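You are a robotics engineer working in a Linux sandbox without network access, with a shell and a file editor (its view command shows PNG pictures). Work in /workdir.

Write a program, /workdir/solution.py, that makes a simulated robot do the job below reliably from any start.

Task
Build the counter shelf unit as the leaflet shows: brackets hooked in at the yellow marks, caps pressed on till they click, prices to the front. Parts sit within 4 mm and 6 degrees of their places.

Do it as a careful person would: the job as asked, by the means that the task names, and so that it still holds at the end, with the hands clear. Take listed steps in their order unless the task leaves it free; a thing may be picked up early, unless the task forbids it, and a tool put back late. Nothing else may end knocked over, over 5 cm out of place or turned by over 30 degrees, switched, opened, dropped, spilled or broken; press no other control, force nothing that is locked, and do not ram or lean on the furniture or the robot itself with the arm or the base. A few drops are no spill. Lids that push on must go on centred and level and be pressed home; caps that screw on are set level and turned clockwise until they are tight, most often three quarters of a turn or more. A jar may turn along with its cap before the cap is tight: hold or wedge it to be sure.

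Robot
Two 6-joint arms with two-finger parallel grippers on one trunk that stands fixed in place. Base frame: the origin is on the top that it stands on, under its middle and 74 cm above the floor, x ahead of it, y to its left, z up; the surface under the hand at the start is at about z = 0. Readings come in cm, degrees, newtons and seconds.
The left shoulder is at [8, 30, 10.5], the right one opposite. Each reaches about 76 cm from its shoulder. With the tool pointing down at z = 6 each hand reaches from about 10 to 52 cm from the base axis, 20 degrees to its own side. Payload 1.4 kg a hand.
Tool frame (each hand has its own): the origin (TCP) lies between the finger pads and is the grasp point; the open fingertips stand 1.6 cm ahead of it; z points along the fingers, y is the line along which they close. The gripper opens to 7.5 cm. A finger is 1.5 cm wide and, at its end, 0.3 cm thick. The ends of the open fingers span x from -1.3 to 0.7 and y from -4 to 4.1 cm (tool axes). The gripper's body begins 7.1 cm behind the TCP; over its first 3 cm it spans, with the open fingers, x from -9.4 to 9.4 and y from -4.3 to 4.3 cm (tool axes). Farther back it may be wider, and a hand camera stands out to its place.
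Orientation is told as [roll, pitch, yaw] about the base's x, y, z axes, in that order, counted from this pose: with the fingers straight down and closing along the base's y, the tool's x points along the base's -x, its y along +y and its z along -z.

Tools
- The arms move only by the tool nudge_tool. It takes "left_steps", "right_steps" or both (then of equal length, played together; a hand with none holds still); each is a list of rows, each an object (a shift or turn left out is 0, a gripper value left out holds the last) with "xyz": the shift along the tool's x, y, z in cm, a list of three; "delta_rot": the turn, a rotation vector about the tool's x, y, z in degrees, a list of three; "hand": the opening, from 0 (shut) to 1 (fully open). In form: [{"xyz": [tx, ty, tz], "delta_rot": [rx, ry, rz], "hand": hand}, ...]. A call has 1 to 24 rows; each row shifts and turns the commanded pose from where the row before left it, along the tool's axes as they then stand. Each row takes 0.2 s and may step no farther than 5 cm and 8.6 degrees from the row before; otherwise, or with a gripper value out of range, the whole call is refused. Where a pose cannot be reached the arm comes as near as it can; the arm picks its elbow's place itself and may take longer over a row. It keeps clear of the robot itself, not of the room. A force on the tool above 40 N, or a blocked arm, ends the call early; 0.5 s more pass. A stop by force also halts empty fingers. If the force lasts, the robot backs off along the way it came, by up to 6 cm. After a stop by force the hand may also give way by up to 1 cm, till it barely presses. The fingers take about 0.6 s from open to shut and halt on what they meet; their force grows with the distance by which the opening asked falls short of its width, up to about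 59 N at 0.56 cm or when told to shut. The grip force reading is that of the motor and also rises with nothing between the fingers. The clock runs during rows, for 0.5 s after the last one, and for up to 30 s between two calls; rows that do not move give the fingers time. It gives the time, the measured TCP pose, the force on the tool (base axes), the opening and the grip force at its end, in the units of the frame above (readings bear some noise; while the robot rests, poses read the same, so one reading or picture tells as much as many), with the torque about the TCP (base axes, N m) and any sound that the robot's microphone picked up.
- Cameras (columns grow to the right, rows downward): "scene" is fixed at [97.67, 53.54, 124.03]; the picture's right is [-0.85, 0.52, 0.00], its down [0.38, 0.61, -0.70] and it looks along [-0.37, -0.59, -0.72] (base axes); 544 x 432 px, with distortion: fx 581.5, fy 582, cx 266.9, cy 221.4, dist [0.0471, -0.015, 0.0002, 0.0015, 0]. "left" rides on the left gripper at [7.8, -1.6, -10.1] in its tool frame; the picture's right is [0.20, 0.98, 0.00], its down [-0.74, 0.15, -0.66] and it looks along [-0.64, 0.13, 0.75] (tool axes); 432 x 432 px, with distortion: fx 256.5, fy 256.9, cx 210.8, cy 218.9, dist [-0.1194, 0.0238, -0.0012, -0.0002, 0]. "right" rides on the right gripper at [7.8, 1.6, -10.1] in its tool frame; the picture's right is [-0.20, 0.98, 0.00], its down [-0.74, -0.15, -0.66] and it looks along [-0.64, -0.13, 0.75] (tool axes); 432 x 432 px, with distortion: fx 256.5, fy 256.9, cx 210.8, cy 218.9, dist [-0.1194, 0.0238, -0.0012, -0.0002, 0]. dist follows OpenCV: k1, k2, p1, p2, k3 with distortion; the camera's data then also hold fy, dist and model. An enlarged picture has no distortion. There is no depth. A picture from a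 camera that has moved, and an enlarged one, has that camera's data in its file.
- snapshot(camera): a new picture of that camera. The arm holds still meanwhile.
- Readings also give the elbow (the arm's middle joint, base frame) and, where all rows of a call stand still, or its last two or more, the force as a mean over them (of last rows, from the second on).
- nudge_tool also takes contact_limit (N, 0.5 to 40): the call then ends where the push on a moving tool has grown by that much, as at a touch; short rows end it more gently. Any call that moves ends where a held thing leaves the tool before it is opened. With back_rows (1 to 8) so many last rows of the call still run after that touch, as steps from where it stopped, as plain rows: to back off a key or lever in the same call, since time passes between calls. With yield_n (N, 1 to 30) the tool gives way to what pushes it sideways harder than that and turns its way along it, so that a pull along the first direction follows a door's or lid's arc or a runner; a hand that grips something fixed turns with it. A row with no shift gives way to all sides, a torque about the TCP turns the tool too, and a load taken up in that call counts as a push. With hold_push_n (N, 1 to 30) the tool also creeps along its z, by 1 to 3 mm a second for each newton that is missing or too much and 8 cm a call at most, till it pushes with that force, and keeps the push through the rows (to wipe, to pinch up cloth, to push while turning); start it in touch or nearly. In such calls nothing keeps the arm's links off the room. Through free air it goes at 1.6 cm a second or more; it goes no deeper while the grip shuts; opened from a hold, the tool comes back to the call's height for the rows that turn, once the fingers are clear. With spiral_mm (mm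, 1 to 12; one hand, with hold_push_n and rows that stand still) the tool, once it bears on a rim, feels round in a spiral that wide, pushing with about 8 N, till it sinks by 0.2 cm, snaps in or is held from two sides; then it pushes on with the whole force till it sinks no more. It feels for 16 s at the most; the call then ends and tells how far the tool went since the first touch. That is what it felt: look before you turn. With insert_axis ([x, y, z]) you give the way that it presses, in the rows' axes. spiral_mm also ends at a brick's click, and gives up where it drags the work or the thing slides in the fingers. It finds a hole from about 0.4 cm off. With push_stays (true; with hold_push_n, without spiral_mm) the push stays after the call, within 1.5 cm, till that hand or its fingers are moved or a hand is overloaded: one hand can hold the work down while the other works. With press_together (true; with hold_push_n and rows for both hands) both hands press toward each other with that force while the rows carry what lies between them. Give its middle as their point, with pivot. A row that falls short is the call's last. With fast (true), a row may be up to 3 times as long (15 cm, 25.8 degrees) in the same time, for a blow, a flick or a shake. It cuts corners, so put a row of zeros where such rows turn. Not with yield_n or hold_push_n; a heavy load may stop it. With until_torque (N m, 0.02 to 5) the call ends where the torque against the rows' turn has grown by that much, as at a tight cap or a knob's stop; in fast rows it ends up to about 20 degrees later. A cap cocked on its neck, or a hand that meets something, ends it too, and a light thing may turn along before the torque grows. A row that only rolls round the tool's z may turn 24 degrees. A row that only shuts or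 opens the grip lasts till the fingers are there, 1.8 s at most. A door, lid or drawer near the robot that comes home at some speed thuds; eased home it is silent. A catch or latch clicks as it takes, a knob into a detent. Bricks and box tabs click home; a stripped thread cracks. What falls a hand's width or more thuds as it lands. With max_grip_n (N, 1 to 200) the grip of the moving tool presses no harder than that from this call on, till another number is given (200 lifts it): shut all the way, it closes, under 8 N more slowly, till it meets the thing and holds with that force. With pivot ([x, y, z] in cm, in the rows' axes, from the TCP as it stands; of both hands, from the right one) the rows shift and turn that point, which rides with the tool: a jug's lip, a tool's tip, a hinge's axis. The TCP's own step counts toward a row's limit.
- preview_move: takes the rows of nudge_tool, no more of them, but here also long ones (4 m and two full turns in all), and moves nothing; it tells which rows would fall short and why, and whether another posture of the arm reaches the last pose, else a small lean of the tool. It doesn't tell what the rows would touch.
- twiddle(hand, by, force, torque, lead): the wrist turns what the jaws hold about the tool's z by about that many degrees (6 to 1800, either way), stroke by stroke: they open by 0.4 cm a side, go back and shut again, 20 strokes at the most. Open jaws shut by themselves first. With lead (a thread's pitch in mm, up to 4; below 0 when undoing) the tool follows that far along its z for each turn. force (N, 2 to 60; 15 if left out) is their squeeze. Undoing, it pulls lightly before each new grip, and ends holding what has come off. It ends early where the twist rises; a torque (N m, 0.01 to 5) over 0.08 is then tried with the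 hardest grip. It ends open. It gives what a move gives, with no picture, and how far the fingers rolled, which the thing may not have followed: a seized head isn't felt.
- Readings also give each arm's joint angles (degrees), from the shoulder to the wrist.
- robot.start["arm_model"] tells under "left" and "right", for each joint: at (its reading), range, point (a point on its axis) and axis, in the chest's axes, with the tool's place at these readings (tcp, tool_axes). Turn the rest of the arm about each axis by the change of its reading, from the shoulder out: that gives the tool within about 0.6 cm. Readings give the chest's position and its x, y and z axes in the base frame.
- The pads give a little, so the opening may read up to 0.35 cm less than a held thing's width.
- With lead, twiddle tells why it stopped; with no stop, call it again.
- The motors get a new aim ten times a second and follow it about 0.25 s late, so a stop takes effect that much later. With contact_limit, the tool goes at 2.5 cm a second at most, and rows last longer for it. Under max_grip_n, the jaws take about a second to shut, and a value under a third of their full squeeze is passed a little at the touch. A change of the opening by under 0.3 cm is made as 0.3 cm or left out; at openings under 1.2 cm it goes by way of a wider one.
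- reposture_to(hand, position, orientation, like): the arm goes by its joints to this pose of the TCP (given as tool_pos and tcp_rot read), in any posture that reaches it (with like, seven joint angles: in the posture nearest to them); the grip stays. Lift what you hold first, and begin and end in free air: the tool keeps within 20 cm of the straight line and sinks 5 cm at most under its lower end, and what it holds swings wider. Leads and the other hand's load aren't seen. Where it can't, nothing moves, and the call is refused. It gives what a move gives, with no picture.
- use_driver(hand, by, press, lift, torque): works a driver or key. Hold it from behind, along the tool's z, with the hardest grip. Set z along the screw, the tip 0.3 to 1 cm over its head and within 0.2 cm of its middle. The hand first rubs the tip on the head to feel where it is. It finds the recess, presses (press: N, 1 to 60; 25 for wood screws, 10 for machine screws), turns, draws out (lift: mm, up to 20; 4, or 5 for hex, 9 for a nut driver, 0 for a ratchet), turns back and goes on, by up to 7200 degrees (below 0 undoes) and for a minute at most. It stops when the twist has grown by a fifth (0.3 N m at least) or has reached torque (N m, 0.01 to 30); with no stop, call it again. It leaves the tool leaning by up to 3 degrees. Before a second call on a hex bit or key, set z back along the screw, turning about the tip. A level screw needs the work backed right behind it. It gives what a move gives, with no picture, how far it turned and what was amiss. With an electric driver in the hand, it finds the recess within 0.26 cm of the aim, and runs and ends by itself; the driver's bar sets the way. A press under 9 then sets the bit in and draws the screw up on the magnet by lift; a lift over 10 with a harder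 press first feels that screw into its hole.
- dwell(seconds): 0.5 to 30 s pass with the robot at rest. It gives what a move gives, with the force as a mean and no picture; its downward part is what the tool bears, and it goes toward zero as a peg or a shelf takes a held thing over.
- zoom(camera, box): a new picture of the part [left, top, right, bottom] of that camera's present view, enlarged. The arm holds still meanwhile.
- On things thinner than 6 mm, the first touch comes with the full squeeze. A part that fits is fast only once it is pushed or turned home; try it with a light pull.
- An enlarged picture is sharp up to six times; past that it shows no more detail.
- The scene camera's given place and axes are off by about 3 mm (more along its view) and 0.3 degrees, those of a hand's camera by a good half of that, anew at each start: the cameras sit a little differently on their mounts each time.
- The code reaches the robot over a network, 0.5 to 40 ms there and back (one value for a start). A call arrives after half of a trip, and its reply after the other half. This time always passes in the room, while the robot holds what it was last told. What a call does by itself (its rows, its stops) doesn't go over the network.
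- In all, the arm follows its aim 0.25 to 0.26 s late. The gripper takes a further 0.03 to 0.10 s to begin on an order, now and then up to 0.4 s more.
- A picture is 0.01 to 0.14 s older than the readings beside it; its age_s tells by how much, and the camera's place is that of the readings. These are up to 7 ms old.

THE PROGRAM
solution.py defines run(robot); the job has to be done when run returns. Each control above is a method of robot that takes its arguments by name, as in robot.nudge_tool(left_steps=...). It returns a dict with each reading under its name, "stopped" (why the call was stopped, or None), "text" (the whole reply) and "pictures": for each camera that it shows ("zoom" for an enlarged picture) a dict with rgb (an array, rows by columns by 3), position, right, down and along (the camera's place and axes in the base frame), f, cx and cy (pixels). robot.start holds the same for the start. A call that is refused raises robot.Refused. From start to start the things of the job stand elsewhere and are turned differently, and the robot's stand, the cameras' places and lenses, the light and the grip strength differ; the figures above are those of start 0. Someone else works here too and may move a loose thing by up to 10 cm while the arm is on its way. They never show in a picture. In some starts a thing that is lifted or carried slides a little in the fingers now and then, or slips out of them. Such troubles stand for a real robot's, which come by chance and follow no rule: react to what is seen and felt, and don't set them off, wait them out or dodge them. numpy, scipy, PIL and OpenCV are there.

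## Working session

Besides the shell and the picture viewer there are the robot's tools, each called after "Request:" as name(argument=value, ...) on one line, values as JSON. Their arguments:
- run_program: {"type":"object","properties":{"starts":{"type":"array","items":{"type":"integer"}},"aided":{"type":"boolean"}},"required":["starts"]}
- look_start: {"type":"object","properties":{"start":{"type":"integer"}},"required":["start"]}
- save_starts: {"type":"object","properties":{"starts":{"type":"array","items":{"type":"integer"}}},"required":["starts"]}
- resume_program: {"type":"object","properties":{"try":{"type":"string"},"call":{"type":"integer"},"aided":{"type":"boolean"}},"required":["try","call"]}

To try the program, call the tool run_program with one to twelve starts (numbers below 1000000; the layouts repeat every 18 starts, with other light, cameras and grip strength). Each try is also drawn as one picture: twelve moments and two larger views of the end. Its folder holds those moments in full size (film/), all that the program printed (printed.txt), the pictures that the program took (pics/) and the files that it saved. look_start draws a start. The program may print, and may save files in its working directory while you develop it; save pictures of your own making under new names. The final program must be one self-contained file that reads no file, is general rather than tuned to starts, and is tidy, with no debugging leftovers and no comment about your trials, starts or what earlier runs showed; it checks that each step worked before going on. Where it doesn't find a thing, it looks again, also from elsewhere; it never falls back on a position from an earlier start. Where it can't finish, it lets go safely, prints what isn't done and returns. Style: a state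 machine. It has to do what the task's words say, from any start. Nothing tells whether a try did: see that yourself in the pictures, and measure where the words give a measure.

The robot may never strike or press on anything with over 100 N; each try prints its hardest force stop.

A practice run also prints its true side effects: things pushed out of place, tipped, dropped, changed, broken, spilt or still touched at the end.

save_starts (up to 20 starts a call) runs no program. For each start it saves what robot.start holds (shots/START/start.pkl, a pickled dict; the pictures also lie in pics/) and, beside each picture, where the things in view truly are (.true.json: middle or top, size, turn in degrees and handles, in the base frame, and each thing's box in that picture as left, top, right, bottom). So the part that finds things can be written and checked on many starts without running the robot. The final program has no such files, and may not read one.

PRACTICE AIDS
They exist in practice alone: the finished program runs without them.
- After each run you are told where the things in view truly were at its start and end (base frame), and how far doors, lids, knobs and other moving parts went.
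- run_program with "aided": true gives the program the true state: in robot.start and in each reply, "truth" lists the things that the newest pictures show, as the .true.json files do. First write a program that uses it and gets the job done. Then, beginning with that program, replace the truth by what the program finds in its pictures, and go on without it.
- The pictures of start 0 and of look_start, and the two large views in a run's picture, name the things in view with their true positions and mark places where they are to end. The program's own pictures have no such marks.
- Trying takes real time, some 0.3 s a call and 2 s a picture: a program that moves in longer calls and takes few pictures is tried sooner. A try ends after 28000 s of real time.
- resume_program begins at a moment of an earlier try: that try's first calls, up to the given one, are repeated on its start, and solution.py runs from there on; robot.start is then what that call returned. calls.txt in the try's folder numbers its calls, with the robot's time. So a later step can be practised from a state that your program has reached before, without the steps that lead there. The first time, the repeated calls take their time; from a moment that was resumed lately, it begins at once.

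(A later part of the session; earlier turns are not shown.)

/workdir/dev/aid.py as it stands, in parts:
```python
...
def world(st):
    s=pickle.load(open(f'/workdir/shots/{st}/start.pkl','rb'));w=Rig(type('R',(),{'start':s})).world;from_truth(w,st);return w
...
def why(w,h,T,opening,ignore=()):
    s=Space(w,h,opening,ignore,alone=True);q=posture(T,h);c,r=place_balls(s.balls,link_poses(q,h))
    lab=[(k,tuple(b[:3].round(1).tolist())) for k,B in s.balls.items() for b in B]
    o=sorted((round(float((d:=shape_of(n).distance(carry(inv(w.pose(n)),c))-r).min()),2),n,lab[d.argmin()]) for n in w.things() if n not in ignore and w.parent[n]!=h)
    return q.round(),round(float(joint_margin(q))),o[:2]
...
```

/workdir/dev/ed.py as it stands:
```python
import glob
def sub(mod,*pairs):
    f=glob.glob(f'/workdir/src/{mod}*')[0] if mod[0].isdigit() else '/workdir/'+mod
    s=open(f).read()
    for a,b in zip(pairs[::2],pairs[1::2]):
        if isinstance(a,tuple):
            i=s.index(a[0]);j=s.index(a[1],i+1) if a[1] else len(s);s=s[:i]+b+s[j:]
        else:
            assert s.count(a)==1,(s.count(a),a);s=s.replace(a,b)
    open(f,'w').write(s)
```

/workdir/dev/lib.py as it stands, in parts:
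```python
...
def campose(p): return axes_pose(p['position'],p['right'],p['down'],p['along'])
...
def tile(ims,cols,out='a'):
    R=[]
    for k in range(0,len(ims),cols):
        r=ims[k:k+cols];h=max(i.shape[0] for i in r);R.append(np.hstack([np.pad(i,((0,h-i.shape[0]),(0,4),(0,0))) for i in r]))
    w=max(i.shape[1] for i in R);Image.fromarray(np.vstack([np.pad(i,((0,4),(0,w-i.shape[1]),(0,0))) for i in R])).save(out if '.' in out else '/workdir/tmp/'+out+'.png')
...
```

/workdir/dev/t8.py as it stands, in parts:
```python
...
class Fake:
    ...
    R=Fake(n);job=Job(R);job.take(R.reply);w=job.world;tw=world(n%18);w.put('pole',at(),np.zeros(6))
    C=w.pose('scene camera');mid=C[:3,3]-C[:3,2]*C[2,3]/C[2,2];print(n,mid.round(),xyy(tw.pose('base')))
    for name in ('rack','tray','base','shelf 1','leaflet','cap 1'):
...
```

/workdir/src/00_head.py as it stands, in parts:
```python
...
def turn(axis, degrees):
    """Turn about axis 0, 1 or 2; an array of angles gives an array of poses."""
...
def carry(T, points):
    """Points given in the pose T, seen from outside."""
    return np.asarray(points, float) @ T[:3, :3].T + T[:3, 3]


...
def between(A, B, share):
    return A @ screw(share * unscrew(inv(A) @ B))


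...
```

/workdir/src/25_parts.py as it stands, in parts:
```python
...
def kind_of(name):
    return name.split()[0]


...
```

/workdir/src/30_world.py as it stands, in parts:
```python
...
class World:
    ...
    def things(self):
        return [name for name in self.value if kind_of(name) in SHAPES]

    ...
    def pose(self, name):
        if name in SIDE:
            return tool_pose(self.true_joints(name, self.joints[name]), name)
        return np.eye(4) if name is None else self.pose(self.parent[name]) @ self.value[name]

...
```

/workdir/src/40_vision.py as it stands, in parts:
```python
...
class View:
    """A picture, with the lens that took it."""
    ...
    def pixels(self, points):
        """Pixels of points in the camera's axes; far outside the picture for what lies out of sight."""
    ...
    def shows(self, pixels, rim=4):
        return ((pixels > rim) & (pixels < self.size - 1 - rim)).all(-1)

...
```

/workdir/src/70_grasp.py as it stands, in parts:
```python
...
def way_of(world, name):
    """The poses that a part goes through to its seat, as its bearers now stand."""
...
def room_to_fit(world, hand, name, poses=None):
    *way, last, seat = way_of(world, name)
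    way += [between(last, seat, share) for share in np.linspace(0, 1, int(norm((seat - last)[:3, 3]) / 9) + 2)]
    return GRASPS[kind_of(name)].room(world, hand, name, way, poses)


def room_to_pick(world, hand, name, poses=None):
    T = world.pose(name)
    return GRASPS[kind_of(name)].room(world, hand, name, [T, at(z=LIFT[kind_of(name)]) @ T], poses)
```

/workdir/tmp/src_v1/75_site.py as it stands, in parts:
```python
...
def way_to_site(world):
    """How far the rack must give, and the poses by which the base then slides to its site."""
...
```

```bash
cd /workdir && cat dev/o0; cat > dev/t11.py <<'E'
import sys
from aid import *
def build(st,x,y=0,yaw=0):
    w=world(st);sh,_=way_to_site(w);w.value['rack']=w.value['rack']@at(sh+1.0*(sh>0));w.value['base']=at(x,y)@turn(2,yaw);return w
if __name__=='__main__':
  for a in sys.argv[1:]:
    w=build(*eval(a));out=[]
    for name in STEPS:
        G=GRASPS[kind_of(name)];fit_={h:room_to_fit(w,h,name)[0] for h in SIDE};pk={h:room_to_pick(w,h,name)[0] for h in SIDE}
        out.append('%s%s %.1f/%.1f/%.1f'%(name[0],name[-1],max(v.max() for v in pk.values()),max(v.max() for v in fit_.values()),max(np.minimum(fit_[h],pk[h]).max() for h in SIDE)))
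        if name in('panel 1',):
            h=max(SIDE,key=lambda h:fit_[h].max());k=fit_[h].argmax();W=way_of(w,name);note=(h,G.rows[k],[why(w,h,between(W[0],W[1],s)@G.poses[k],1.5,[name,'mount left','mount right']) for s in (0,1)])
        w.value[name],w.parent[name]=way_of(w,name)[-1],None
    print(a,' '.join(out));print('    ',note,flush=True)
E
cd dev; (timeout 500 python t11.py 12,14.3 12,15 12,16.5 > o0 2>&1 &) ; timeout 500 python t11.py 12,18 12,20 9,20 > o1 2>&1; sleep 8; cat o0 o1
```

```text
9 CCMMBB u1 u2 p1 pick: no hand can take the panel 1 [] | 205 s, 52 pics, cpu 13
12,14.3 u1 2.5/2.5/2.5 u2 2.5/2.5/2.5 p1 2.2/-0.0/-0.0 p2 2.2/-0.0/-0.0 p3 2.5/1.9/1.9 c1 1.0/1.7/1.0 c2 1.0/1.7/1.0 b1 2.5/2.5/0.0 b2 2.5/2.5/-0.1 s1 2.5/2.5/-1.0 r1 0.8/1.5/0.8 b3 2.5/2.5/-0.6 b4 2.5/2.5/-2.7 s2 2.5/2.5/-2.2 r2 0.4/1.5/0.2
     ('right', array([  0. ,  -1. ,   5.7,   0. , 270. ,  55. ]), [(array([ 88.,  48.,  14., 173.,   2., 179.]), -85, [(-2.98, 'upright 1', (1, (0.0, 0.0, 21.0))), (1.15, 'upright 2', (6, (8.4, 1.7, -10.9)))]), (array([ 88.,  48.,  54., 133.,   2., 179.]), -61, [(-3.64, 'upright 2', (4, (0.0, 0.0, -0.5))), (-2.98, 'upright 1', (1, (0.0, 0.0, 21.0)))])])
12,15 u1 2.5/2.5/2.5 u2 2.5/2.5/2.5 p1 2.2/-0.0/-0.0 p2 2.2/-0.0/-0.0 p3 2.5/1.9/1.9 c1 1.0/1.7/1.0 c2 1.0/1.7/1.0 b1 2.5/2.4/0.0 b2 2.5/2.5/-0.3 s1 2.5/2.5/-1.1 r1 0.8/1.5/0.8 b3 2.5/2.5/-0.2 b4 2.5/2.5/-2.7 s2 2.5/2.5/-2.2 r2 0.4/1.5/0.2
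     ('right', array([  0. ,  -1. ,   5.7,   0. , 270. ,  55. ]), [(array([ 87.,  48.,  14., 173.,   2., 178.]), -85, [(-2.58, 'upright 1', (1, (0.0, 0.0, 21.0))), (1.16, 'upright 2', (6, (8.4, 1.7, -10.9)))]), (array([ 87.,  48.,  54., 133.,   2., 178.]), -60, [(-3.64, 'upright 2', (4, (0.0, 0.0, -0.5))), (-2.58, 'upright 1', (1, (0.0, 0.0, 21.0)))])])
12,16.5 u1 2.5/2.5/2.5 u2 2.5/2.5/2.5 p1 2.2/-0.0/-0.0 p2 2.2/-0.0/-0.0 p3 2.5/1.9/1.9 c1 1.0/1.7/1.0 c2 1.0/1.7/1.0 b1 2.5/2.3/0.0 b2 2.5/2.5/-0.2 s1 2.5/2.5/-1.7 r1 0.8/1.5/0.8 b3 2.5/2.5/-0.1 b4 2.5/2.5/-1.8 s2 2.5/2.5/-2.6 r2 0.4/1.5/0.2
     ('left', array([  0. ,  -1. ,   5.7,   0. , 270. ,  55. ]), [(array([-80., -19.,  85.,  59.,   9.,   6.]), 29, [(2.19, 'wall', (3, (-7.2, 0.0, 7.4))), (4.52, 'upright 2', (6, (8.4, -1.7, -10.9)))]), (array([-80., -30., 144.,  11.,   9.,   6.]), 31, [(-3.64, 'upright 2', (4, (0.0, 0.0, -0.5))), (3.93, 'pole', (6, (-0.4, -2.2, -5.6)))])])
12,18 u1 2.5/2.5/2.5 u2 2.5/2.5/2.5 p1 2.2/-0.0/-0.0 p2 2.2/-0.0/-0.0 p3 2.5/1.9/1.9 c1 1.0/1.7/1.0 c2 1.0/1.7/1.0 b1 2.5/2.5/0.0 b2 2.5/2.5/-0.1 s1 2.5/2.5/-2.0 r1 0.8/1.5/0.8 b3 2.5/2.5/0.4 b4 2.5/2.5/-1.0 s2 2.5/2.5/-2.7 r2 0.4/1.5/0.2
     ('right', array([  0. ,  -1. ,   5.7,   0. , 270. ,  55. ]), [(array([ 83.,  48.,  14., 173.,   6., 176.]), -85, [(-1.81, 'upright 1', (1, (0.0, -1.0, 26.4))), (1.26, 'upright 2', (6, (8.4, 1.7, -10.9)))]), (array([ 83.,  49.,  53., 133.,   6., 176.]), -58, [(-3.64, 'upright 2', (4, (0.0, 0.0, -0.5))), (-1.88, 'upright 1', (1, (0.0, -1.0, 26.4)))])])
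12,20 u1 2.5/2.5/2.5 u2 2.5/2.5/2.5 p1 2.2/-0.0/-0.0 p2 2.2/-0.0/-0.0 p3 2.5/2.0/2.0 c1 1.0/1.7/1.0 c2 1.0/1.7/1.0 b1 2.5/2.2/0.0 b2 2.5/2.5/-0.1 s1 2.5/2.5/-2.0 r1 0.8/1.5/0.8 b3 2.5/2.5/0.4 b4 2.5/2.5/-0.4 s2 2.5/2.5/-2.7 r2 0.4/1.5/0.2
     ('right', array([  0. ,  -1. ,   5.7,   0. , 270. ,  55. ]), [(array([ 80.,  48.,  14., 173.,   8., 174.]), -85, [(-1.33, 'upright 1', (1, (0.0, -1.0, 26.4))), (1.38, 'upright 2', (6, (8.4, 1.7, -10.9)))]), (array([ 80.,  50.,  51., 134.,   8., 174.]), -56, [(-3.64, 'upright 2', (4, (0.0, 0.0, -0.5))), (-1.45, 'upright 1', (1, (0.0, -1.0, 26.4)))])])
9,20 u1 2.5/2.5/2.5 u2 2.5/2.5/2.5 p1 2.2/-0.0/-0.0 p2 2.2/-0.0/-0.0 p3 2.5/2.0/2.0 c1 1.0/1.7/0.9 c2 1.0/1.7/0.9 b1 2.5/2.5/-0.0 b2 2.5/2.3/-0.1 s1 2.5/2.5/-2.7 r1 0.8/1.5/0.8 b3 2.5/2.5/0.4 b4 2.5/2.5/-0.4 s2 1.9/2.5/-2.7 r2 0.4/1.5/0.2
     ('left', array([  0. ,  -1. ,   5.7,   0. , 270. ,  55. ]), [(array([-70., -17.,  83.,  60.,  16.,  12.]), 28, [(2.49, 'wall', (3, (-7.2, 0.0, 7.4))), (4.52, 'upright 2', (6, (8.4, -1.7, -10.9)))]), (array([-70., -28., 143.,  12.,  16.,  12.]), 32, [(-3.64, 'upright 2', (4, (0.0, 0.0, -0.5))), (4.14, 'base', (6, (8.4, -1.7, -10.9)))])])
```

```bash
cd /workdir && python - <<'E'
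import sys;sys.path.insert(0,'dev')
from t8 import *
ims=[]
for n in list(range(18))+[24,35]:
    R=Fake(n);p=R.P[0];w=world(n%18);v=View('scene camera',p);C=campose(p);K=w.pose('clutter')@at(-10,-62)
    L=carry(K,[(-20,y,58) for y in range(-80,100,3)]);px=v.pixels(carry(inv(C),L))
    print(n,int(v.shows(px).sum()),end='; ')
    if v.shows(px).sum()>5:
        im=(255*(p['rgb']/255)**.6).astype(np.uint8)
        for P,c in ((L,(255,0,0)),(L-(34,0,0),(0,255,0)),(L-(34,0,58),(0,255,255))):
            for q in v.pixels(carry(inv(C),P)): cv2.circle(im,tuple(q.astype(int).tolist()),1,c,-1)
        ims.append(cv2.putText(im[:260].copy(),str(n),(5,20),0,.6,(255,0,0)))
tile(ims[-6:],2)
E
```

```text
0 22; 1 58; 2 0; 3 6; 4 19; 5 0; 6 0; 7 20; 8 49; 9 0; 10 19; 11 19; 12 20; 13 0; 14 17; 15 37; 16 0; 17 25; 24 44; 35 25; 
```

View /workdir/tmp/a.png

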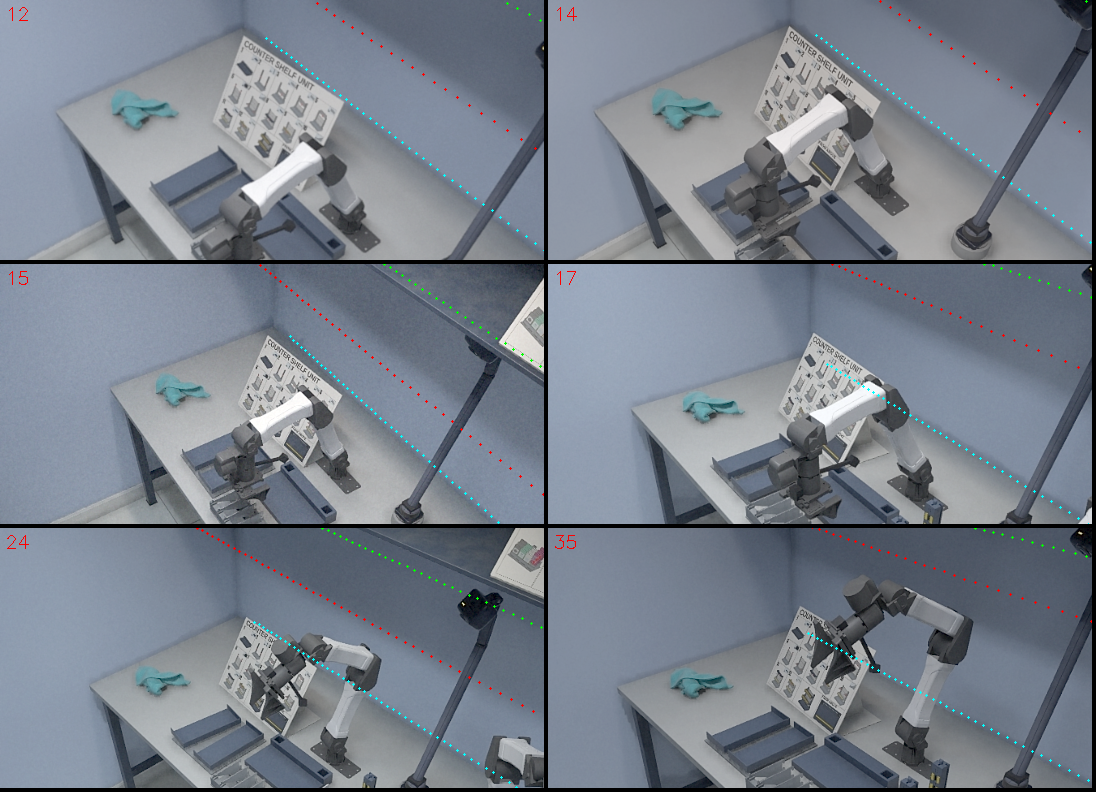

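```bash
cd /workdir && python - <<'E'
import sys;sys.path.insert(0,'dev')
from t8 import *
for n,pts in ((24,[(372,0),(543,75)]),(15,[(370,0),(543,115)])):
    R=Fake(n);p=R.P[0];w=world(n%18);C=campose(p);K=w.pose('clutter')@at(-10,-62)
    for u,v in pts:
        d=C[:3,:3]@((u-p['cx'])/p['f']/1.015,(v-p['cy'])/p['f']/1.015,1)
        print(n,C[:3,3].round(),[(x,round(C[2,3]+d[2]*(K[0,3]+x-C[0,3])/d[0],1)) for x in (-34,-24,-14)])
E
```

```text
24 [121.  65. 151.] [(-34, np.float64(76.3)), (-24, np.float64(81.9)), (-14, np.float64(87.6))]
24 [121.  65. 151.] [(-34, np.float64(76.1)), (-24, np.float64(81.8)), (-14, np.float64(87.4))]
15 [101.  73. 155.] [(-34, np.float64(70.1)), (-24, np.float64(78.1)), (-14, np.float64(86.0))]
15 [101.  73. 155.] [(-34, np.float64(70.9)), (-24, np.float64(78.8)), (-14, np.float64(86.6))]
```

```bash
cd /workdir && python - <<'E'
import sys;sys.path.insert(0,'/workdir/dev')
from ed import sub
sub('25',"(58, 100)","(74, 100)")
sub('75',"world.pose(name)) for name in world.things()\n","world.pose(name)) - name.startswith('mount') for name in world.things()\n","range(13)","range(14)")
sub('78',"apart and share > 0.7 and","apart and share > (0.6 if name == 'leaflet' else 0.7) and")
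E
cat dev/t6.py; cd dev; (timeout 560 python mock.py 3 0 6 > o0 2>&1 &) ; timeout 560 python mock.py 12 1 9 > o1 2>&1; cat o0 o1
```

```text
from mock import *
for st in map(int,sys.argv[1:]):
    job=Mock(type('R',(),{'start':pickle.load(open(f'/workdir/shots/{st}/start.pkl','rb')),'Refused':KeyError}));job.st=st;job.pics=0;state=job.survey;log=''
    s0=job.slider
    def sl(name,way,poses):
        global log
        r=s0(name,way,poses);G=GRASPS[name]
        if name=='base': log+=' %s %s %d/%d'%(r[0][0],G.rows[np.abs(G.poses-r[1]).sum((1,2)).argmin()][[1,4,5]],r[2],len(way))
        else: log+=' shove %.0f'%norm((way[-1]-way[0])[:3,3])
        return r
    job.slider=sl
    try:
        while state!=job.pick and len(log)<200: state=state()
    except Trouble as e: log+=str(e)
    print(st,log,xyy(job.world.pose('base')),flush=True)
3 CCMMMBB u1 u2 p1 p2 p3 c1 c2 b1++ b2+ s1 r1 b3+ b4+ s2+ r2 R R [] | 788 s, 235 pics, cpu 73
0 CCMMB u1 u2 p1 p2 p3 c1 c2 b1+ b2+ s1+ r1 b3 b4+ s2+ r2 R R [] | 691 s, 217 pics, cpu 64
6 CCMMBB u1 u2 p1 p2 p3 c1 c2 b1++ b2+ s1+ r1 b3+ b4+ s2+ r2 R R [] | 770 s, 235 pics, cpu 65
12 CCMMMBB u1 u2 p1 p2 p3 c1 c2 b1++ b2+ s1 r1 b3+ b4+ s2+ r2 R R [] | 777 s, 235 pics, cpu 74
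1 CCMMB u1 u2 p1 p2 p3 c1 c2 b1+ b2+ s1+ r1 b3 b4+ s2+ r2 R R [] | 719 s, 217 pics, cpu 70
9 CCMMBB u1 u2 p1 p2 p3 c1 c2 b1+ b2+ s1+ r1 b3 b4+ s2+ r2 R R [] | 725 s, 225 pics, cpu 59
```

```bash
cd /workdir && ./sol "" && cat lg
```

```text
#!/bin/bash
# usage: lg [run]  prints the log
d=$(ls -d /workdir/runs/${1}* | tail -1); echo $d; cut -c1-220 $d/log.txt
```

Request:
run_program(starts=[19,21,27,36], aided=true)

```text
start 19: the program ran to its end; ended at 1525 s after 1069 calls; force stops 0; side effects: none; picture: runs/043_start19/film.png
truly, at the start (base frame, cm): shelf unit base middle [25.8, -36.4, 2.6], turned -1.0 degrees; slotted upright middle [43.5, -2.3, 13.9], turned 91.0 degrees; slotted upright middle [33.5, -2.4, 13.9], turned 91.0 degrees; back panel middle [41.7, -19.4, 3.9], turned -179.0 degrees; back panel middle [41.7, -16.1, 3.9], turned -179.0 degrees; back panel middle [41.6, -12.8, 3.9], turned -179.0 degrees; shelf bracket middle [50.0, -48.5, 3.5], turned 88.0 degrees; shelf bracket middle [50.1, -44.3, 3.5], turned 88.0 degrees; small shelf middle [41.5, -71.7, 2.3], turned 180.0 degrees; price rail middle [41.6, -9.5, 1.7], turned -179.0 degrees; shelf bracket middle [50.3, -40.1, 3.5], turned 88.0 degrees; shelf bracket middle [50.4, -35.9, 3.5], turned 88.0 degrees; small shelf middle [41.5, -59.3, 2.3], turned -180.0 degrees; price rail middle [41.6, -6.3, 1.7], turned -179.0 degrees; post cap middle [52.6, -30.4, 1.3], turned 88.0 degrees; post cap middle [48.8, -25.7, 1.3], turned 88.0 degrees
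truly, at the end (base frame, cm): shelf unit base middle [21.4, -1.0, 2.6], turned 90.0 degrees; slotted upright middle [15.3, -12.0, 14.1], turned 90.0 degrees; slotted upright middle [15.3, 10.0, 14.1], turned 90.0 degrees; back panel middle [14.6, -1.1, 22.6], turned -90.0 degrees; back panel middle [14.5, -1.1, 15.6], turned -90.0 degrees; back panel middle [14.4, -1.0, 8.6], turned -90.0 degrees; shelf bracket middle [21.7, 10.1, 20.5], turned 91.0 degrees; shelf bracket middle [21.7, -11.9, 20.5], turned 90.0 degrees; small shelf middle [22.0, -0.8, 23.6], turned 90.0 degrees; price rail middle [27.0, -1.1, 12.9], turned 90.0 degrees; shelf bracket middle [21.6, 10.0, 8.5], turned 90.0 degrees; shelf bracket middle [21.6, -12.0, 8.5], turned 90.0 degrees; small shelf middle [22.0, -1.1, 11.6], turned 90.0 degrees; price rail middle [27.0, -0.7, 24.9], turned 90.0 degrees; post cap middle [15.4, 10.0, 27.4], turned -104.0 degrees; post cap middle [15.4, -12.0, 27.4], turned 135.0 degrees

start 21: the program ran to its end; ended at 258 s after 192 calls; force stops 0; side effects: none; picture: runs/043_start21/film.png
truly, at the start (base frame, cm): shelf unit base middle [22.8, -41.5, 2.6], turned 90.0 degrees; slotted upright middle [33.5, -6.8, 13.9], turned 90.0 degrees; slotted upright middle [23.5, -6.8, 13.9], turned 90.0 degrees; back panel middle [31.5, -23.9, 3.9], turned 180.0 degrees; back panel middle [31.5, -20.6, 3.9], turned 180.0 degrees; back panel middle [31.5, -17.3, 3.9], turned 180.0 degrees; shelf bracket middle [40.9, -53.2, 3.5], turned 90.0 degrees; shelf bracket middle [40.9, -49.0, 3.5], turned 90.0 degrees; small shelf middle [31.5, -76.7, 2.3], turned 180.0 degrees; price rail middle [31.5, -14.0, 1.7], turned -180.0 degrees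; shelf bracket middle [40.9, -44.8, 3.5], turned 90.0 degrees; shelf bracket middle [40.9, -40.6, 3.5], turned 90.0 degrees; small shelf middle [31.5, -64.3, 2.3], turned -180.0 degrees; price rail middle [31.5, -10.8, 1.7], turned -180.0 degrees; post cap middle [34.8, -35.4, 1.3], turned -147.0 degrees; post cap middle [40.7, -29.4, 1.3], turned 137.0 degrees
truly, at the end (base frame, cm): shelf unit base middle [22.8, -41.5, 2.6], turned 90.0 degrees; slotted upright middle [46.4, -5.9, 13.9], turned 94.0 degrees; slotted upright middle [36.4, -6.6, 13.9], turned 94.0 degrees; back panel middle [45.6, -23.1, 3.9], turned -176.0 degrees; back panel middle [45.3, -19.8, 3.9], turned -176.0 degrees; back panel middle [45.1, -16.5, 3.9], turned -176.0 degrees; shelf bracket middle [40.9, -53.2, 3.5], turned 90.0 degrees; shelf bracket middle [40.9, -49.0, 3.5], turned 90.0 degrees; small shelf middle [31.5, -76.7, 2.3], turned 180.0 degrees; price rail middle [44.9, -13.2, 1.7], turned -176.0 degrees; shelf bracket middle [40.9, -44.8, 3.5], turned 90.0 degrees; shelf bracket middle [40.9, -40.6, 3.5], turned 90.0 degrees; small shelf middle [31.5, -64.3, 2.3], turned -180.0 degrees; price rail middle [44.7, -10.0, 1.7], turned -176.0 degrees; post cap middle [34.8, -35.4, 1.3], turned -147.0 degrees; post cap middle [40.7, -29.4, 1.3], turned 137.0 degrees

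start 27: the program ran to its end; ended at 504 s after 350 calls; force stops 0; side effects: none; picture: runs/043_start27/film.png
truly, at the start (base frame, cm): shelf unit base middle [27.8, -21.5, 2.6], turned 90.0 degrees; slotted upright middle [38.5, 13.2, 13.9], turned 90.0 degrees; slotted upright middle [28.5, 13.2, 13.9], turned 90.0 degrees; back panel middle [36.5, -3.9, 3.9], turned 180.0 degrees; back panel middle [36.5, -0.6, 3.9], turned 180.0 degrees; back panel middle [36.5, 2.7, 3.9], turned 180.0 degrees; shelf bracket middle [45.9, -33.2, 3.5], turned 90.0 degrees; shelf bracket middle [45.9, -29.0, 3.5], turned 90.0 degrees; small shelf middle [36.5, -56.7, 2.3], turned 180.0 degrees; price rail middle [36.5, 6.0, 1.7], turned -180.0 degrees; shelf bracket middle [45.9, -24.8, 3.5], turned 90.0 degrees; shelf bracket middle [45.9, -20.6, 3.5], turned 90.0 degrees; small shelf middle [36.5, -44.3, 2.3], turned -180.0 degrees; price rail middle [36.5, 9.2, 1.7], turned -180.0 degrees; post cap middle [41.4, -15.5, 1.3], turned -101.0 degrees; post cap middle [43.9, -10.5, 1.3], turned 90.0 degrees
truly, at the end (base frame, cm): shelf unit base middle [18.2, -0.1, 2.6], turned 89.0 degrees; slotted upright middle [11.8, -11.0, 14.1], turned 89.0 degrees; slotted upright middle [12.1, 10.9, 14.1], turned 89.0 degrees; back panel middle [31.1, 21.8, 0.2], turned 178.0 degrees; back panel middle [43.6, -0.5, 3.9], turned -177.0 degrees; back panel middle [43.5, 2.8, 3.9], turned -177.0 degrees; shelf bracket middle [45.9, -33.2, 3.5], turned 90.0 degrees; shelf bracket middle [45.9, -29.0, 3.5], turned 90.0 degrees; small shelf middle [36.5, -56.7, 2.3], turned 180.0 degrees; price rail middle [43.4, 6.1, 1.7], turned -177.0 degrees; shelf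 bracket middle [45.9, -24.8, 3.5], turned 90.0 degrees; shelf bracket middle [45.9, -20.6, 3.5], turned 90.0 degrees; small shelf middle [36.5, -44.3, 2.3], turned -180.0 degrees; price rail middle [43.2, 9.3, 1.7], turned -177.0 degrees; post cap middle [41.4, -15.5, 1.3], turned -101.0 degrees; post cap middle [43.9, -10.5, 1.3], turned 90.0 degrees

start 36: the program ran to its end; ended at 466 s after 307 calls; force stops 0; side effects: none; picture: runs/043_start36/film.png
truly, at the start (base frame, cm): shelf unit base middle [32.8, -36.5, 2.6], turned 90.0 degrees; slotted upright middle [43.5, -1.8, 13.9], turned 90.0 degrees; slotted upright middle [33.5, -1.8, 13.9], turned 90.0 degrees; back panel middle [41.5, -18.9, 3.9], turned 180.0 degrees; back panel middle [41.5, -15.6, 3.9], turned 180.0 degrees; back panel middle [41.5, -12.3, 3.9], turned 180.0 degrees; shelf bracket middle [50.9, -48.2, 3.5], turned 90.0 degrees; shelf bracket middle [50.9, -44.0, 3.5], turned 90.0 degrees; small shelf middle [41.5, -71.7, 2.3], turned 180.0 degrees; price rail middle [41.5, -9.0, 1.7], turned -180.0 degrees; shelf bracket middle [50.9, -39.8, 3.5], turned 90.0 degrees; shelf bracket middle [50.9, -35.6, 3.5], turned 90.0 degrees; small shelf middle [41.5, -59.3, 2.3], turned -180.0 degrees; price rail middle [41.5, -5.8, 1.7], turned -180.0 degrees; post cap middle [52.5, -31.6, 1.3], turned 1.0 degrees; post cap middle [47.6, -26.4, 1.3], turned -16.0 degrees
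truly, at the end (base frame, cm): shelf unit base middle [19.7, -1.2, 2.6], turned 89.0 degrees; slotted upright middle [13.4, -12.1, 14.1], turned 89.0 degrees; slotted upright middle [13.6, 9.9, 14.1], turned 89.0 degrees; back panel middle [48.6, -18.4, 3.9], turned -179.0 degrees; back panel middle [48.5, -15.1, 3.9], turned -179.0 degrees; back panel middle [37.3, -40.9, 3.5], turned 111.0 degrees; shelf bracket middle [50.9, -48.2, 3.5], turned 90.0 degrees; shelf bracket middle [50.9, -44.0, 3.5], turned 90.0 degrees; small shelf middle [41.5, -71.7, 2.3], turned 180.0 degrees; price rail middle [48.4, -8.5, 1.7], turned -179.0 degrees; shelf bracket middle [50.9, -39.8, 3.5], turned 90.0 degrees; shelf bracket middle [50.9, -35.6, 3.5], turned 90.0 degrees; small shelf middle [41.5, -59.3, 2.3], turned -180.0 degrees; price rail middle [48.3, -5.3, 1.7], turned -179.0 degrees; post cap middle [52.5, -31.6, 1.3], turned 1.0 degrees; post cap middle [47.6, -26.4, 1.3], turned -16.0 degrees
```

```bash
cd /workdir; cat > tr <<'E'
#!/bin/bash
# usage: tr run  prints troubles
for d in /workdir/runs/${1}*; do echo "## $(basename $d)"; awk '/^==/{s=$2" "$4" "$5} /^[a-zA-Z]/||/^  !/||/search/{ if(!/search/||s!~/^0 /) if (!/heard: snap/) print s": "$0}' $d/log.txt | tr -d "[]'" | cut -c1-${3:-170} | head -n ${2:-25}; done
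E
chmod +x tr; ./tr 043
```

```text
## 043_start19
144 upright 1: seat: the upright 1 does not go in
402 cap 2: pick: the cap 2 is not where it was thought to be
414 cap 2:   search 418 scene cap 2 0.94 0.88 (46.1 -26.9 147.5)
414 cap 2:   search 420 scene cap 2 0.94 0.88 (46.1 -26.8 -139.1)
503 bracket 1: seat: the bracket 1 does not go in
525 bracket 1: seat: the bracket 1 does not go in
549 bracket 1: seat: the bracket 1 does not go in
570 bracket 1: seat: the bracket 1 does not go in
727 rail 1:   ! 734 None the left upper arm leant on something, up to 8 N
727 rail 1:   ! 735 None the left upper arm leant on something, up to 4 N
727 rail 1:   ! 738 None the left upper arm leant on something, up to 4 N
727 rail 1:   ! 742 None the left upper arm leant on something, up to 7 N
744 rail 1:   ! 745 None the left forearm leant on something, up to 8 N
744 rail 1:   ! 746 None the left forearm leant on something, up to 7 N
988 rail 2: seat: the rail 2 does not go in
1009 rail 2: seat: the rail 2 does not go in
1068  t1520: END  
## 043_start21
85 upright 1: move_base: the base is not where it was thought to be
100 upright 1: move_base: the base is not where it was thought to be
110 upright 1: move_base: the base is not where it was thought to be
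124 upright 1: move_base: the base is not where it was thought to be
136 upright 1: move_base: the base is not where it was thought to be
148 upright 1: move_base: the base is not where it was thought to be
156 upright 1:   search 165 scene shelf 2 0.96 0.90 0.80 0.81 0.81 (31.9 -78.1 90.3)
165 upright 1: move_base: the base is not where it was thought to be
177 upright 1: move_base: the base is not where it was thought to be
188 upright 1: END upright 1, upright 2, panel 1, panel 2, panel 3, cap 1, cap 2, bracket 1, bracket 2, shelf 1, rail 1, bracket 3, bracket 4, shelf 2, rail 2 
## 043_start27
74 upright 1:   ! 86 stopped in row 4 (left hand): the arm was blocked; the commanded pose is now the measured one 
74 upright 1: move_base: the left arm stopped: stopped in row 4 (left hand): the arm was blocked; the commanded pose is now the measured one
86 upright 1:   search 93 scene base 0.90 0.98 (24.6 -20.4 2.1)
93 upright 1:   ! 107 stopped in row 6 (left hand): the arm was blocked; the commanded pose is now the measured one 
93 upright 1: move_base: the left arm stopped: stopped in row 6 (left hand): the arm was blocked; the commanded pose is now the measured one
112 upright 1:   ! 133 None "left hand out of reach, approached as far as the arm can: row 3 (row 3: the arm would meet the robots body; short by 0.8 cm and 1.0 degrees)"
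112 upright 1: move_base: the left arm stopped: out of reach
134 upright 1:   search 140 scene base 0.98 0.98 (20.3 -4.4 0.3)
253 upright 2:   search 260 scene shelf 1 0.89 0.87 0.92 0.79 0.75 0.73 (38.7 -56.2 90.8)
319 panel 1: offer: the left arm cannot reach
323 panel 1: bring: the panel 1 cannot be passed on
325 panel 1: bring: the panel 1 cannot be passed on
327 panel 1: bring: the panel 1 cannot be passed on
329 panel 1: bring: the panel 1 cannot be passed on
331 panel 1: bring: the panel 1 cannot be passed on
333 panel 1: bring: the panel 1 cannot be passed on
335 panel 1: bring: the panel 1 cannot be passed on
337 panel 1: bring: the panel 1 cannot be passed on
339 panel 1: END panel 1, panel 2, panel 3, cap 1, cap 2, bracket 1, bracket 2, shelf 1, rail 1, bracket 3, bracket 4, shelf 2, rail 2 
## 043_start36
84 upright 1:   ! 97 None "right hand out of reach, approached as far as the arm can: row 3 (row 3: the arm would meet the robots body; short by 1.5 cm and 3.0 degrees)"
84 upright 1: move_base: the right arm stopped: out of reach
98 upright 1:   search 104 scene base 0.95 0.98 (29.8 -34.5 4.1)
249 panel 1: seat: the panel 1 does not go in
278 panel 1: bring: the panel 1 is not where it was thought to be
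280 panel 1: bring: the panel 1 is not where it was thought to be
282 panel 1: bring: the panel 1 is not where it was thought to be
284 panel 1: bring: the panel 1 is not where it was thought to be
286 panel 1: bring: the panel 1 is not where it was thought to be
288 panel 1: bring: the panel 1 is not where it was thought to be
290 panel 1: bring: the panel 1 is not where it was thought to be
292 panel 1: bring: the panel 1 is not where it was thought to be
294 panel 1: END panel 1, panel 2, panel 3, cap 1, cap 2, bracket 1, bracket 2, shelf 1, rail 1, bracket 3, bracket 4, shelf 2, rail 2 
```

```bash
cd /workdir && ./lg 043_start21 | head -n 42 | cut -c1-130; ./lg 043_start36 | sed -n '/== 2[0-9]* pick ..panel 1/,/== 280/p' | cut -c1-130
```

```text
/workdir/runs/043_start21
== 0 survey ['upright 1'] t0
  search 6 scene rack 0.92 (31.2 -15.0 0.1)
  search 8 scene base 0.90 0.98 (22.4 -41.3 0.0)
  search 16 scene tray 0.92 0.96 0.57 0.53 0.51 0.80 0.53 0.55 (35.6 -41.7 -0.1)
  search 24 scene shelf 1 0.94 0.88 0.80 0.88 0.71 0.67 0.82 0.50 (31.2 -64.3 89.9)
  search 29 scene shelf 2 0.95 0.91 0.80 0.79 0.60 (31.2 -77.7 89.8)
  search 32 scene cap 1 0.95 0.88 0.86 (40.5 -29.2 86.1)
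  search 34 scene cap 2 0.95 0.86 (34.5 -35.1 -180.0)
  search 36 scene leaflet 0.97 0.84 (14.2 -76.9 -0.3)
== 41 calibrate ['upright 1'] t10
== 61 clear_way ['upright 1'] t78
  reach right rack [-9.    8.17  3.3   0.    0.   30.  ] [ 76. -22. 149.  42.  39.  72.]
  grip 62 right 0.0 39.2
  see 65 rack 0.95 moved -0.04 0.03 0.05 0.01 0.01 -0.02
  see 67 rack 0.85 0.86 moved -0.08 -0.05 -0.08 0.01 -0.01 -0.01
   gl 68 reach r err -0.13 -0.21 -0.20 | -0.24 0.44 0.27 F [-1.  0.  0.] 
  see 85 rack 0.99 moved -0.02 -0.02 -0.23 0.05 -0.02 0.04
== 85 clear_way ['upright 1'] t114
== 85 move_base ['upright 1'] t114
  reach right base [ -6.24 -11.5    3.7    0.   270.    40.  ] [-56. -25. 148.  22.  21.  27.]
  see 89 right camera 0.77 0.77 0.83 moved -2.06 -0.18 1.63 0.49 -1.20 0.09
  see 89 base 0.77 0.77 moved -0.01 0.05 0.08 -0.00 0.00 -0.01
  see 96 right camera 0.82 0.79 0.79 moved -0.22 0.26 -0.10 -0.16 0.05 0.21
  see 96 base 0.57 0.56 FAILED
move_base: the base is not where it was thought to be
== 96 recover ['upright 1'] t128
== 100 clear_way ['upright 1'] t134
== 100 move_base ['upright 1'] t134
  reach right base [ -6.24 -11.5    3.7    0.   270.    40.  ] [-56. -25. 148.  22.  21.  27.]
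  see 104 right camera 0.81 0.82 0.81 moved -0.37 0.67 -0.19 -0.14 -0.43 -0.15
  see 104 base 0.83 0.83 moved -0.07 0.03 0.08 0.02 -0.04 0.05
  see 106 base 0.55 0.57 FAILED
move_base: the base is not where it was thought to be
== 106 recover ['upright 1'] t142
== 110 clear_way ['upright 1'] t149
== 110 move_base ['upright 1'] t149
  reach right base [ -6.24 -11.5    3.7    0.   270.    40.  ] [-56. -25. 148.  22.  21.  27.]
  see 114 right camera 0.78 0.82 0.84 moved -0.63 0.17 -0.07 -0.03 -0.33 -0.16
  see 114 base 0.82 0.82 moved 0.04 0.13 0.01 -0.01 0.01 -0.01
  see 120 base 0.62 0.62 FAILED
move_base: the base is not where it was thought to be
== 220 pick ['panel 1'] t300
  reach right panel 1 [  0.   -6.    5.7   0.  270.   40. ] [25. 31. 84. 27. 14. 18.]
  see 226 panel 1 0.96 moved -0.13 0.03 0.03 -0.04 0.00 0.03
  see 233 panel 1 0.96 moved -0.09 -0.03 -0.09 0.02 -0.02 0.01
   gl 234 reach r err 0.01 -0.07 0.06 | 0.04 -0.04 0.01 F [-1.  0. -0.] 
  grip 235 right 0.22 59.0
   gl 236 pick r err -0.02 0.00 -0.68 | -0.42 0.73 -0.14 F [ 1.  0. -1.] 
== 237 bring ['panel 1'] t328
  see 239 panel 1 0.96 moved 0.30 -0.01 0.56 0.05 0.08 -0.01
== 239 offer ['panel 1'] t328
  see 243 panel 1 0.97 moved -1.27 0.23 -0.51 -0.00 0.42 -0.14
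  see 249 panel 1 0.96 moved -0.33 0.27 -0.17 -0.01 -0.06 -0.09
== 249 seat ['panel 1'] t342
    adv 250 F0.0 part 0.03 -0.26 21.79 | 0.1 -0.1 -0.0
    adv 251 F0.0 part 0.00 -0.28 21.74 | 0.7 -0.2 -0.1
    adv 252 F1.0 part -0.20 -0.66 21.34 | -1.6 0.5 -0.1
    adv 253 F0.0 part -0.14 -0.49 21.21 | 0.2 0.1 -0.1
    adv 254 F1.0 part -0.00 -0.42 20.96 | -1.1 0.0 -0.0
    adv 255 F0.0 part 0.03 -0.32 20.76 | 0.2 -0.1 -0.1
    adv 256 F1.0 part 0.05 -0.29 20.54 | -0.6 -0.1 -0.1
    adv 257 F0.0 part 0.04 -0.24 20.45 | 0.4 -0.2 -0.0
    adv 258 F1.0 part -0.00 -0.43 20.16 | -1.2 -0.0 -0.0
    adv 259 F0.0 part 0.18 -0.19 19.47 | 0.5 -0.4 -0.1
    adv 260 F1.0 part 0.04 -0.35 19.19 | -1.1 0.0 0.1
    adv 261 F0.0 part 0.15 -0.10 17.62 | 0.8 -0.5 -0.2
    adv 262 F1.0 part 0.02 -0.35 17.35 | -0.9 0.0 0.0
    adv 263 F0.0 part -0.03 -0.15 14.66 | 0.3 -0.2 0.1
    adv 264 F1.0 part -0.05 -0.39 14.49 | -0.5 -0.1 0.1
    adv 265 F2.0 part 0.07 -0.24 14.08 | -0.7 -0.3 0.1
    adv 266 F1.0 part -0.00 0.00 11.20 | 0.1 -0.1 0.1
    adv 267 F0.0 part 0.00 0.08 8.19 | 0.2 0.0 0.2
    adv 268 F0.0 part 0.09 0.28 5.12 | 0.8 -0.2 0.0
    adv 269 F0.0 part 0.08 0.36 2.00 | 1.0 -0.4 -0.1
    adv 270 F0.0 part 0.11 0.43 0.92 | 1.3 -0.4 0.0
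    adv 271 F1.0 part 0.09 0.37 0.98 | 0.9 -0.4 0.1
    adv 272 F2.0 part 0.10 0.34 0.97 | 0.8 -0.3 0.3
    adv 273 F3.0 part 0.28 0.44 0.96 | 1.0 -0.8 0.2
    adv 274 F5.0 part 0.11 0.41 0.93 | 1.0 -0.5 0.3
seat: the panel 1 does not go in
== 274 recover ['panel 1'] t416
   gl 278 recover r err -0.02 -0.13 -0.12 | -0.24 0.35 -0.19 F [-0.  1.  1.] 
== 278 bring ['panel 1'] t432
  see 280 panel 1 0.17 0.18 FAILED
bring: the panel 1 is not where it was thought to be
== 280 recover ['panel 1'] t432
```

```bash
cd /workdir && ./v 043_start21 89 96 && cp tmp/a.png tmp/b.png && ./v 043_start36 243 249 280
```

```text
(no output)
```

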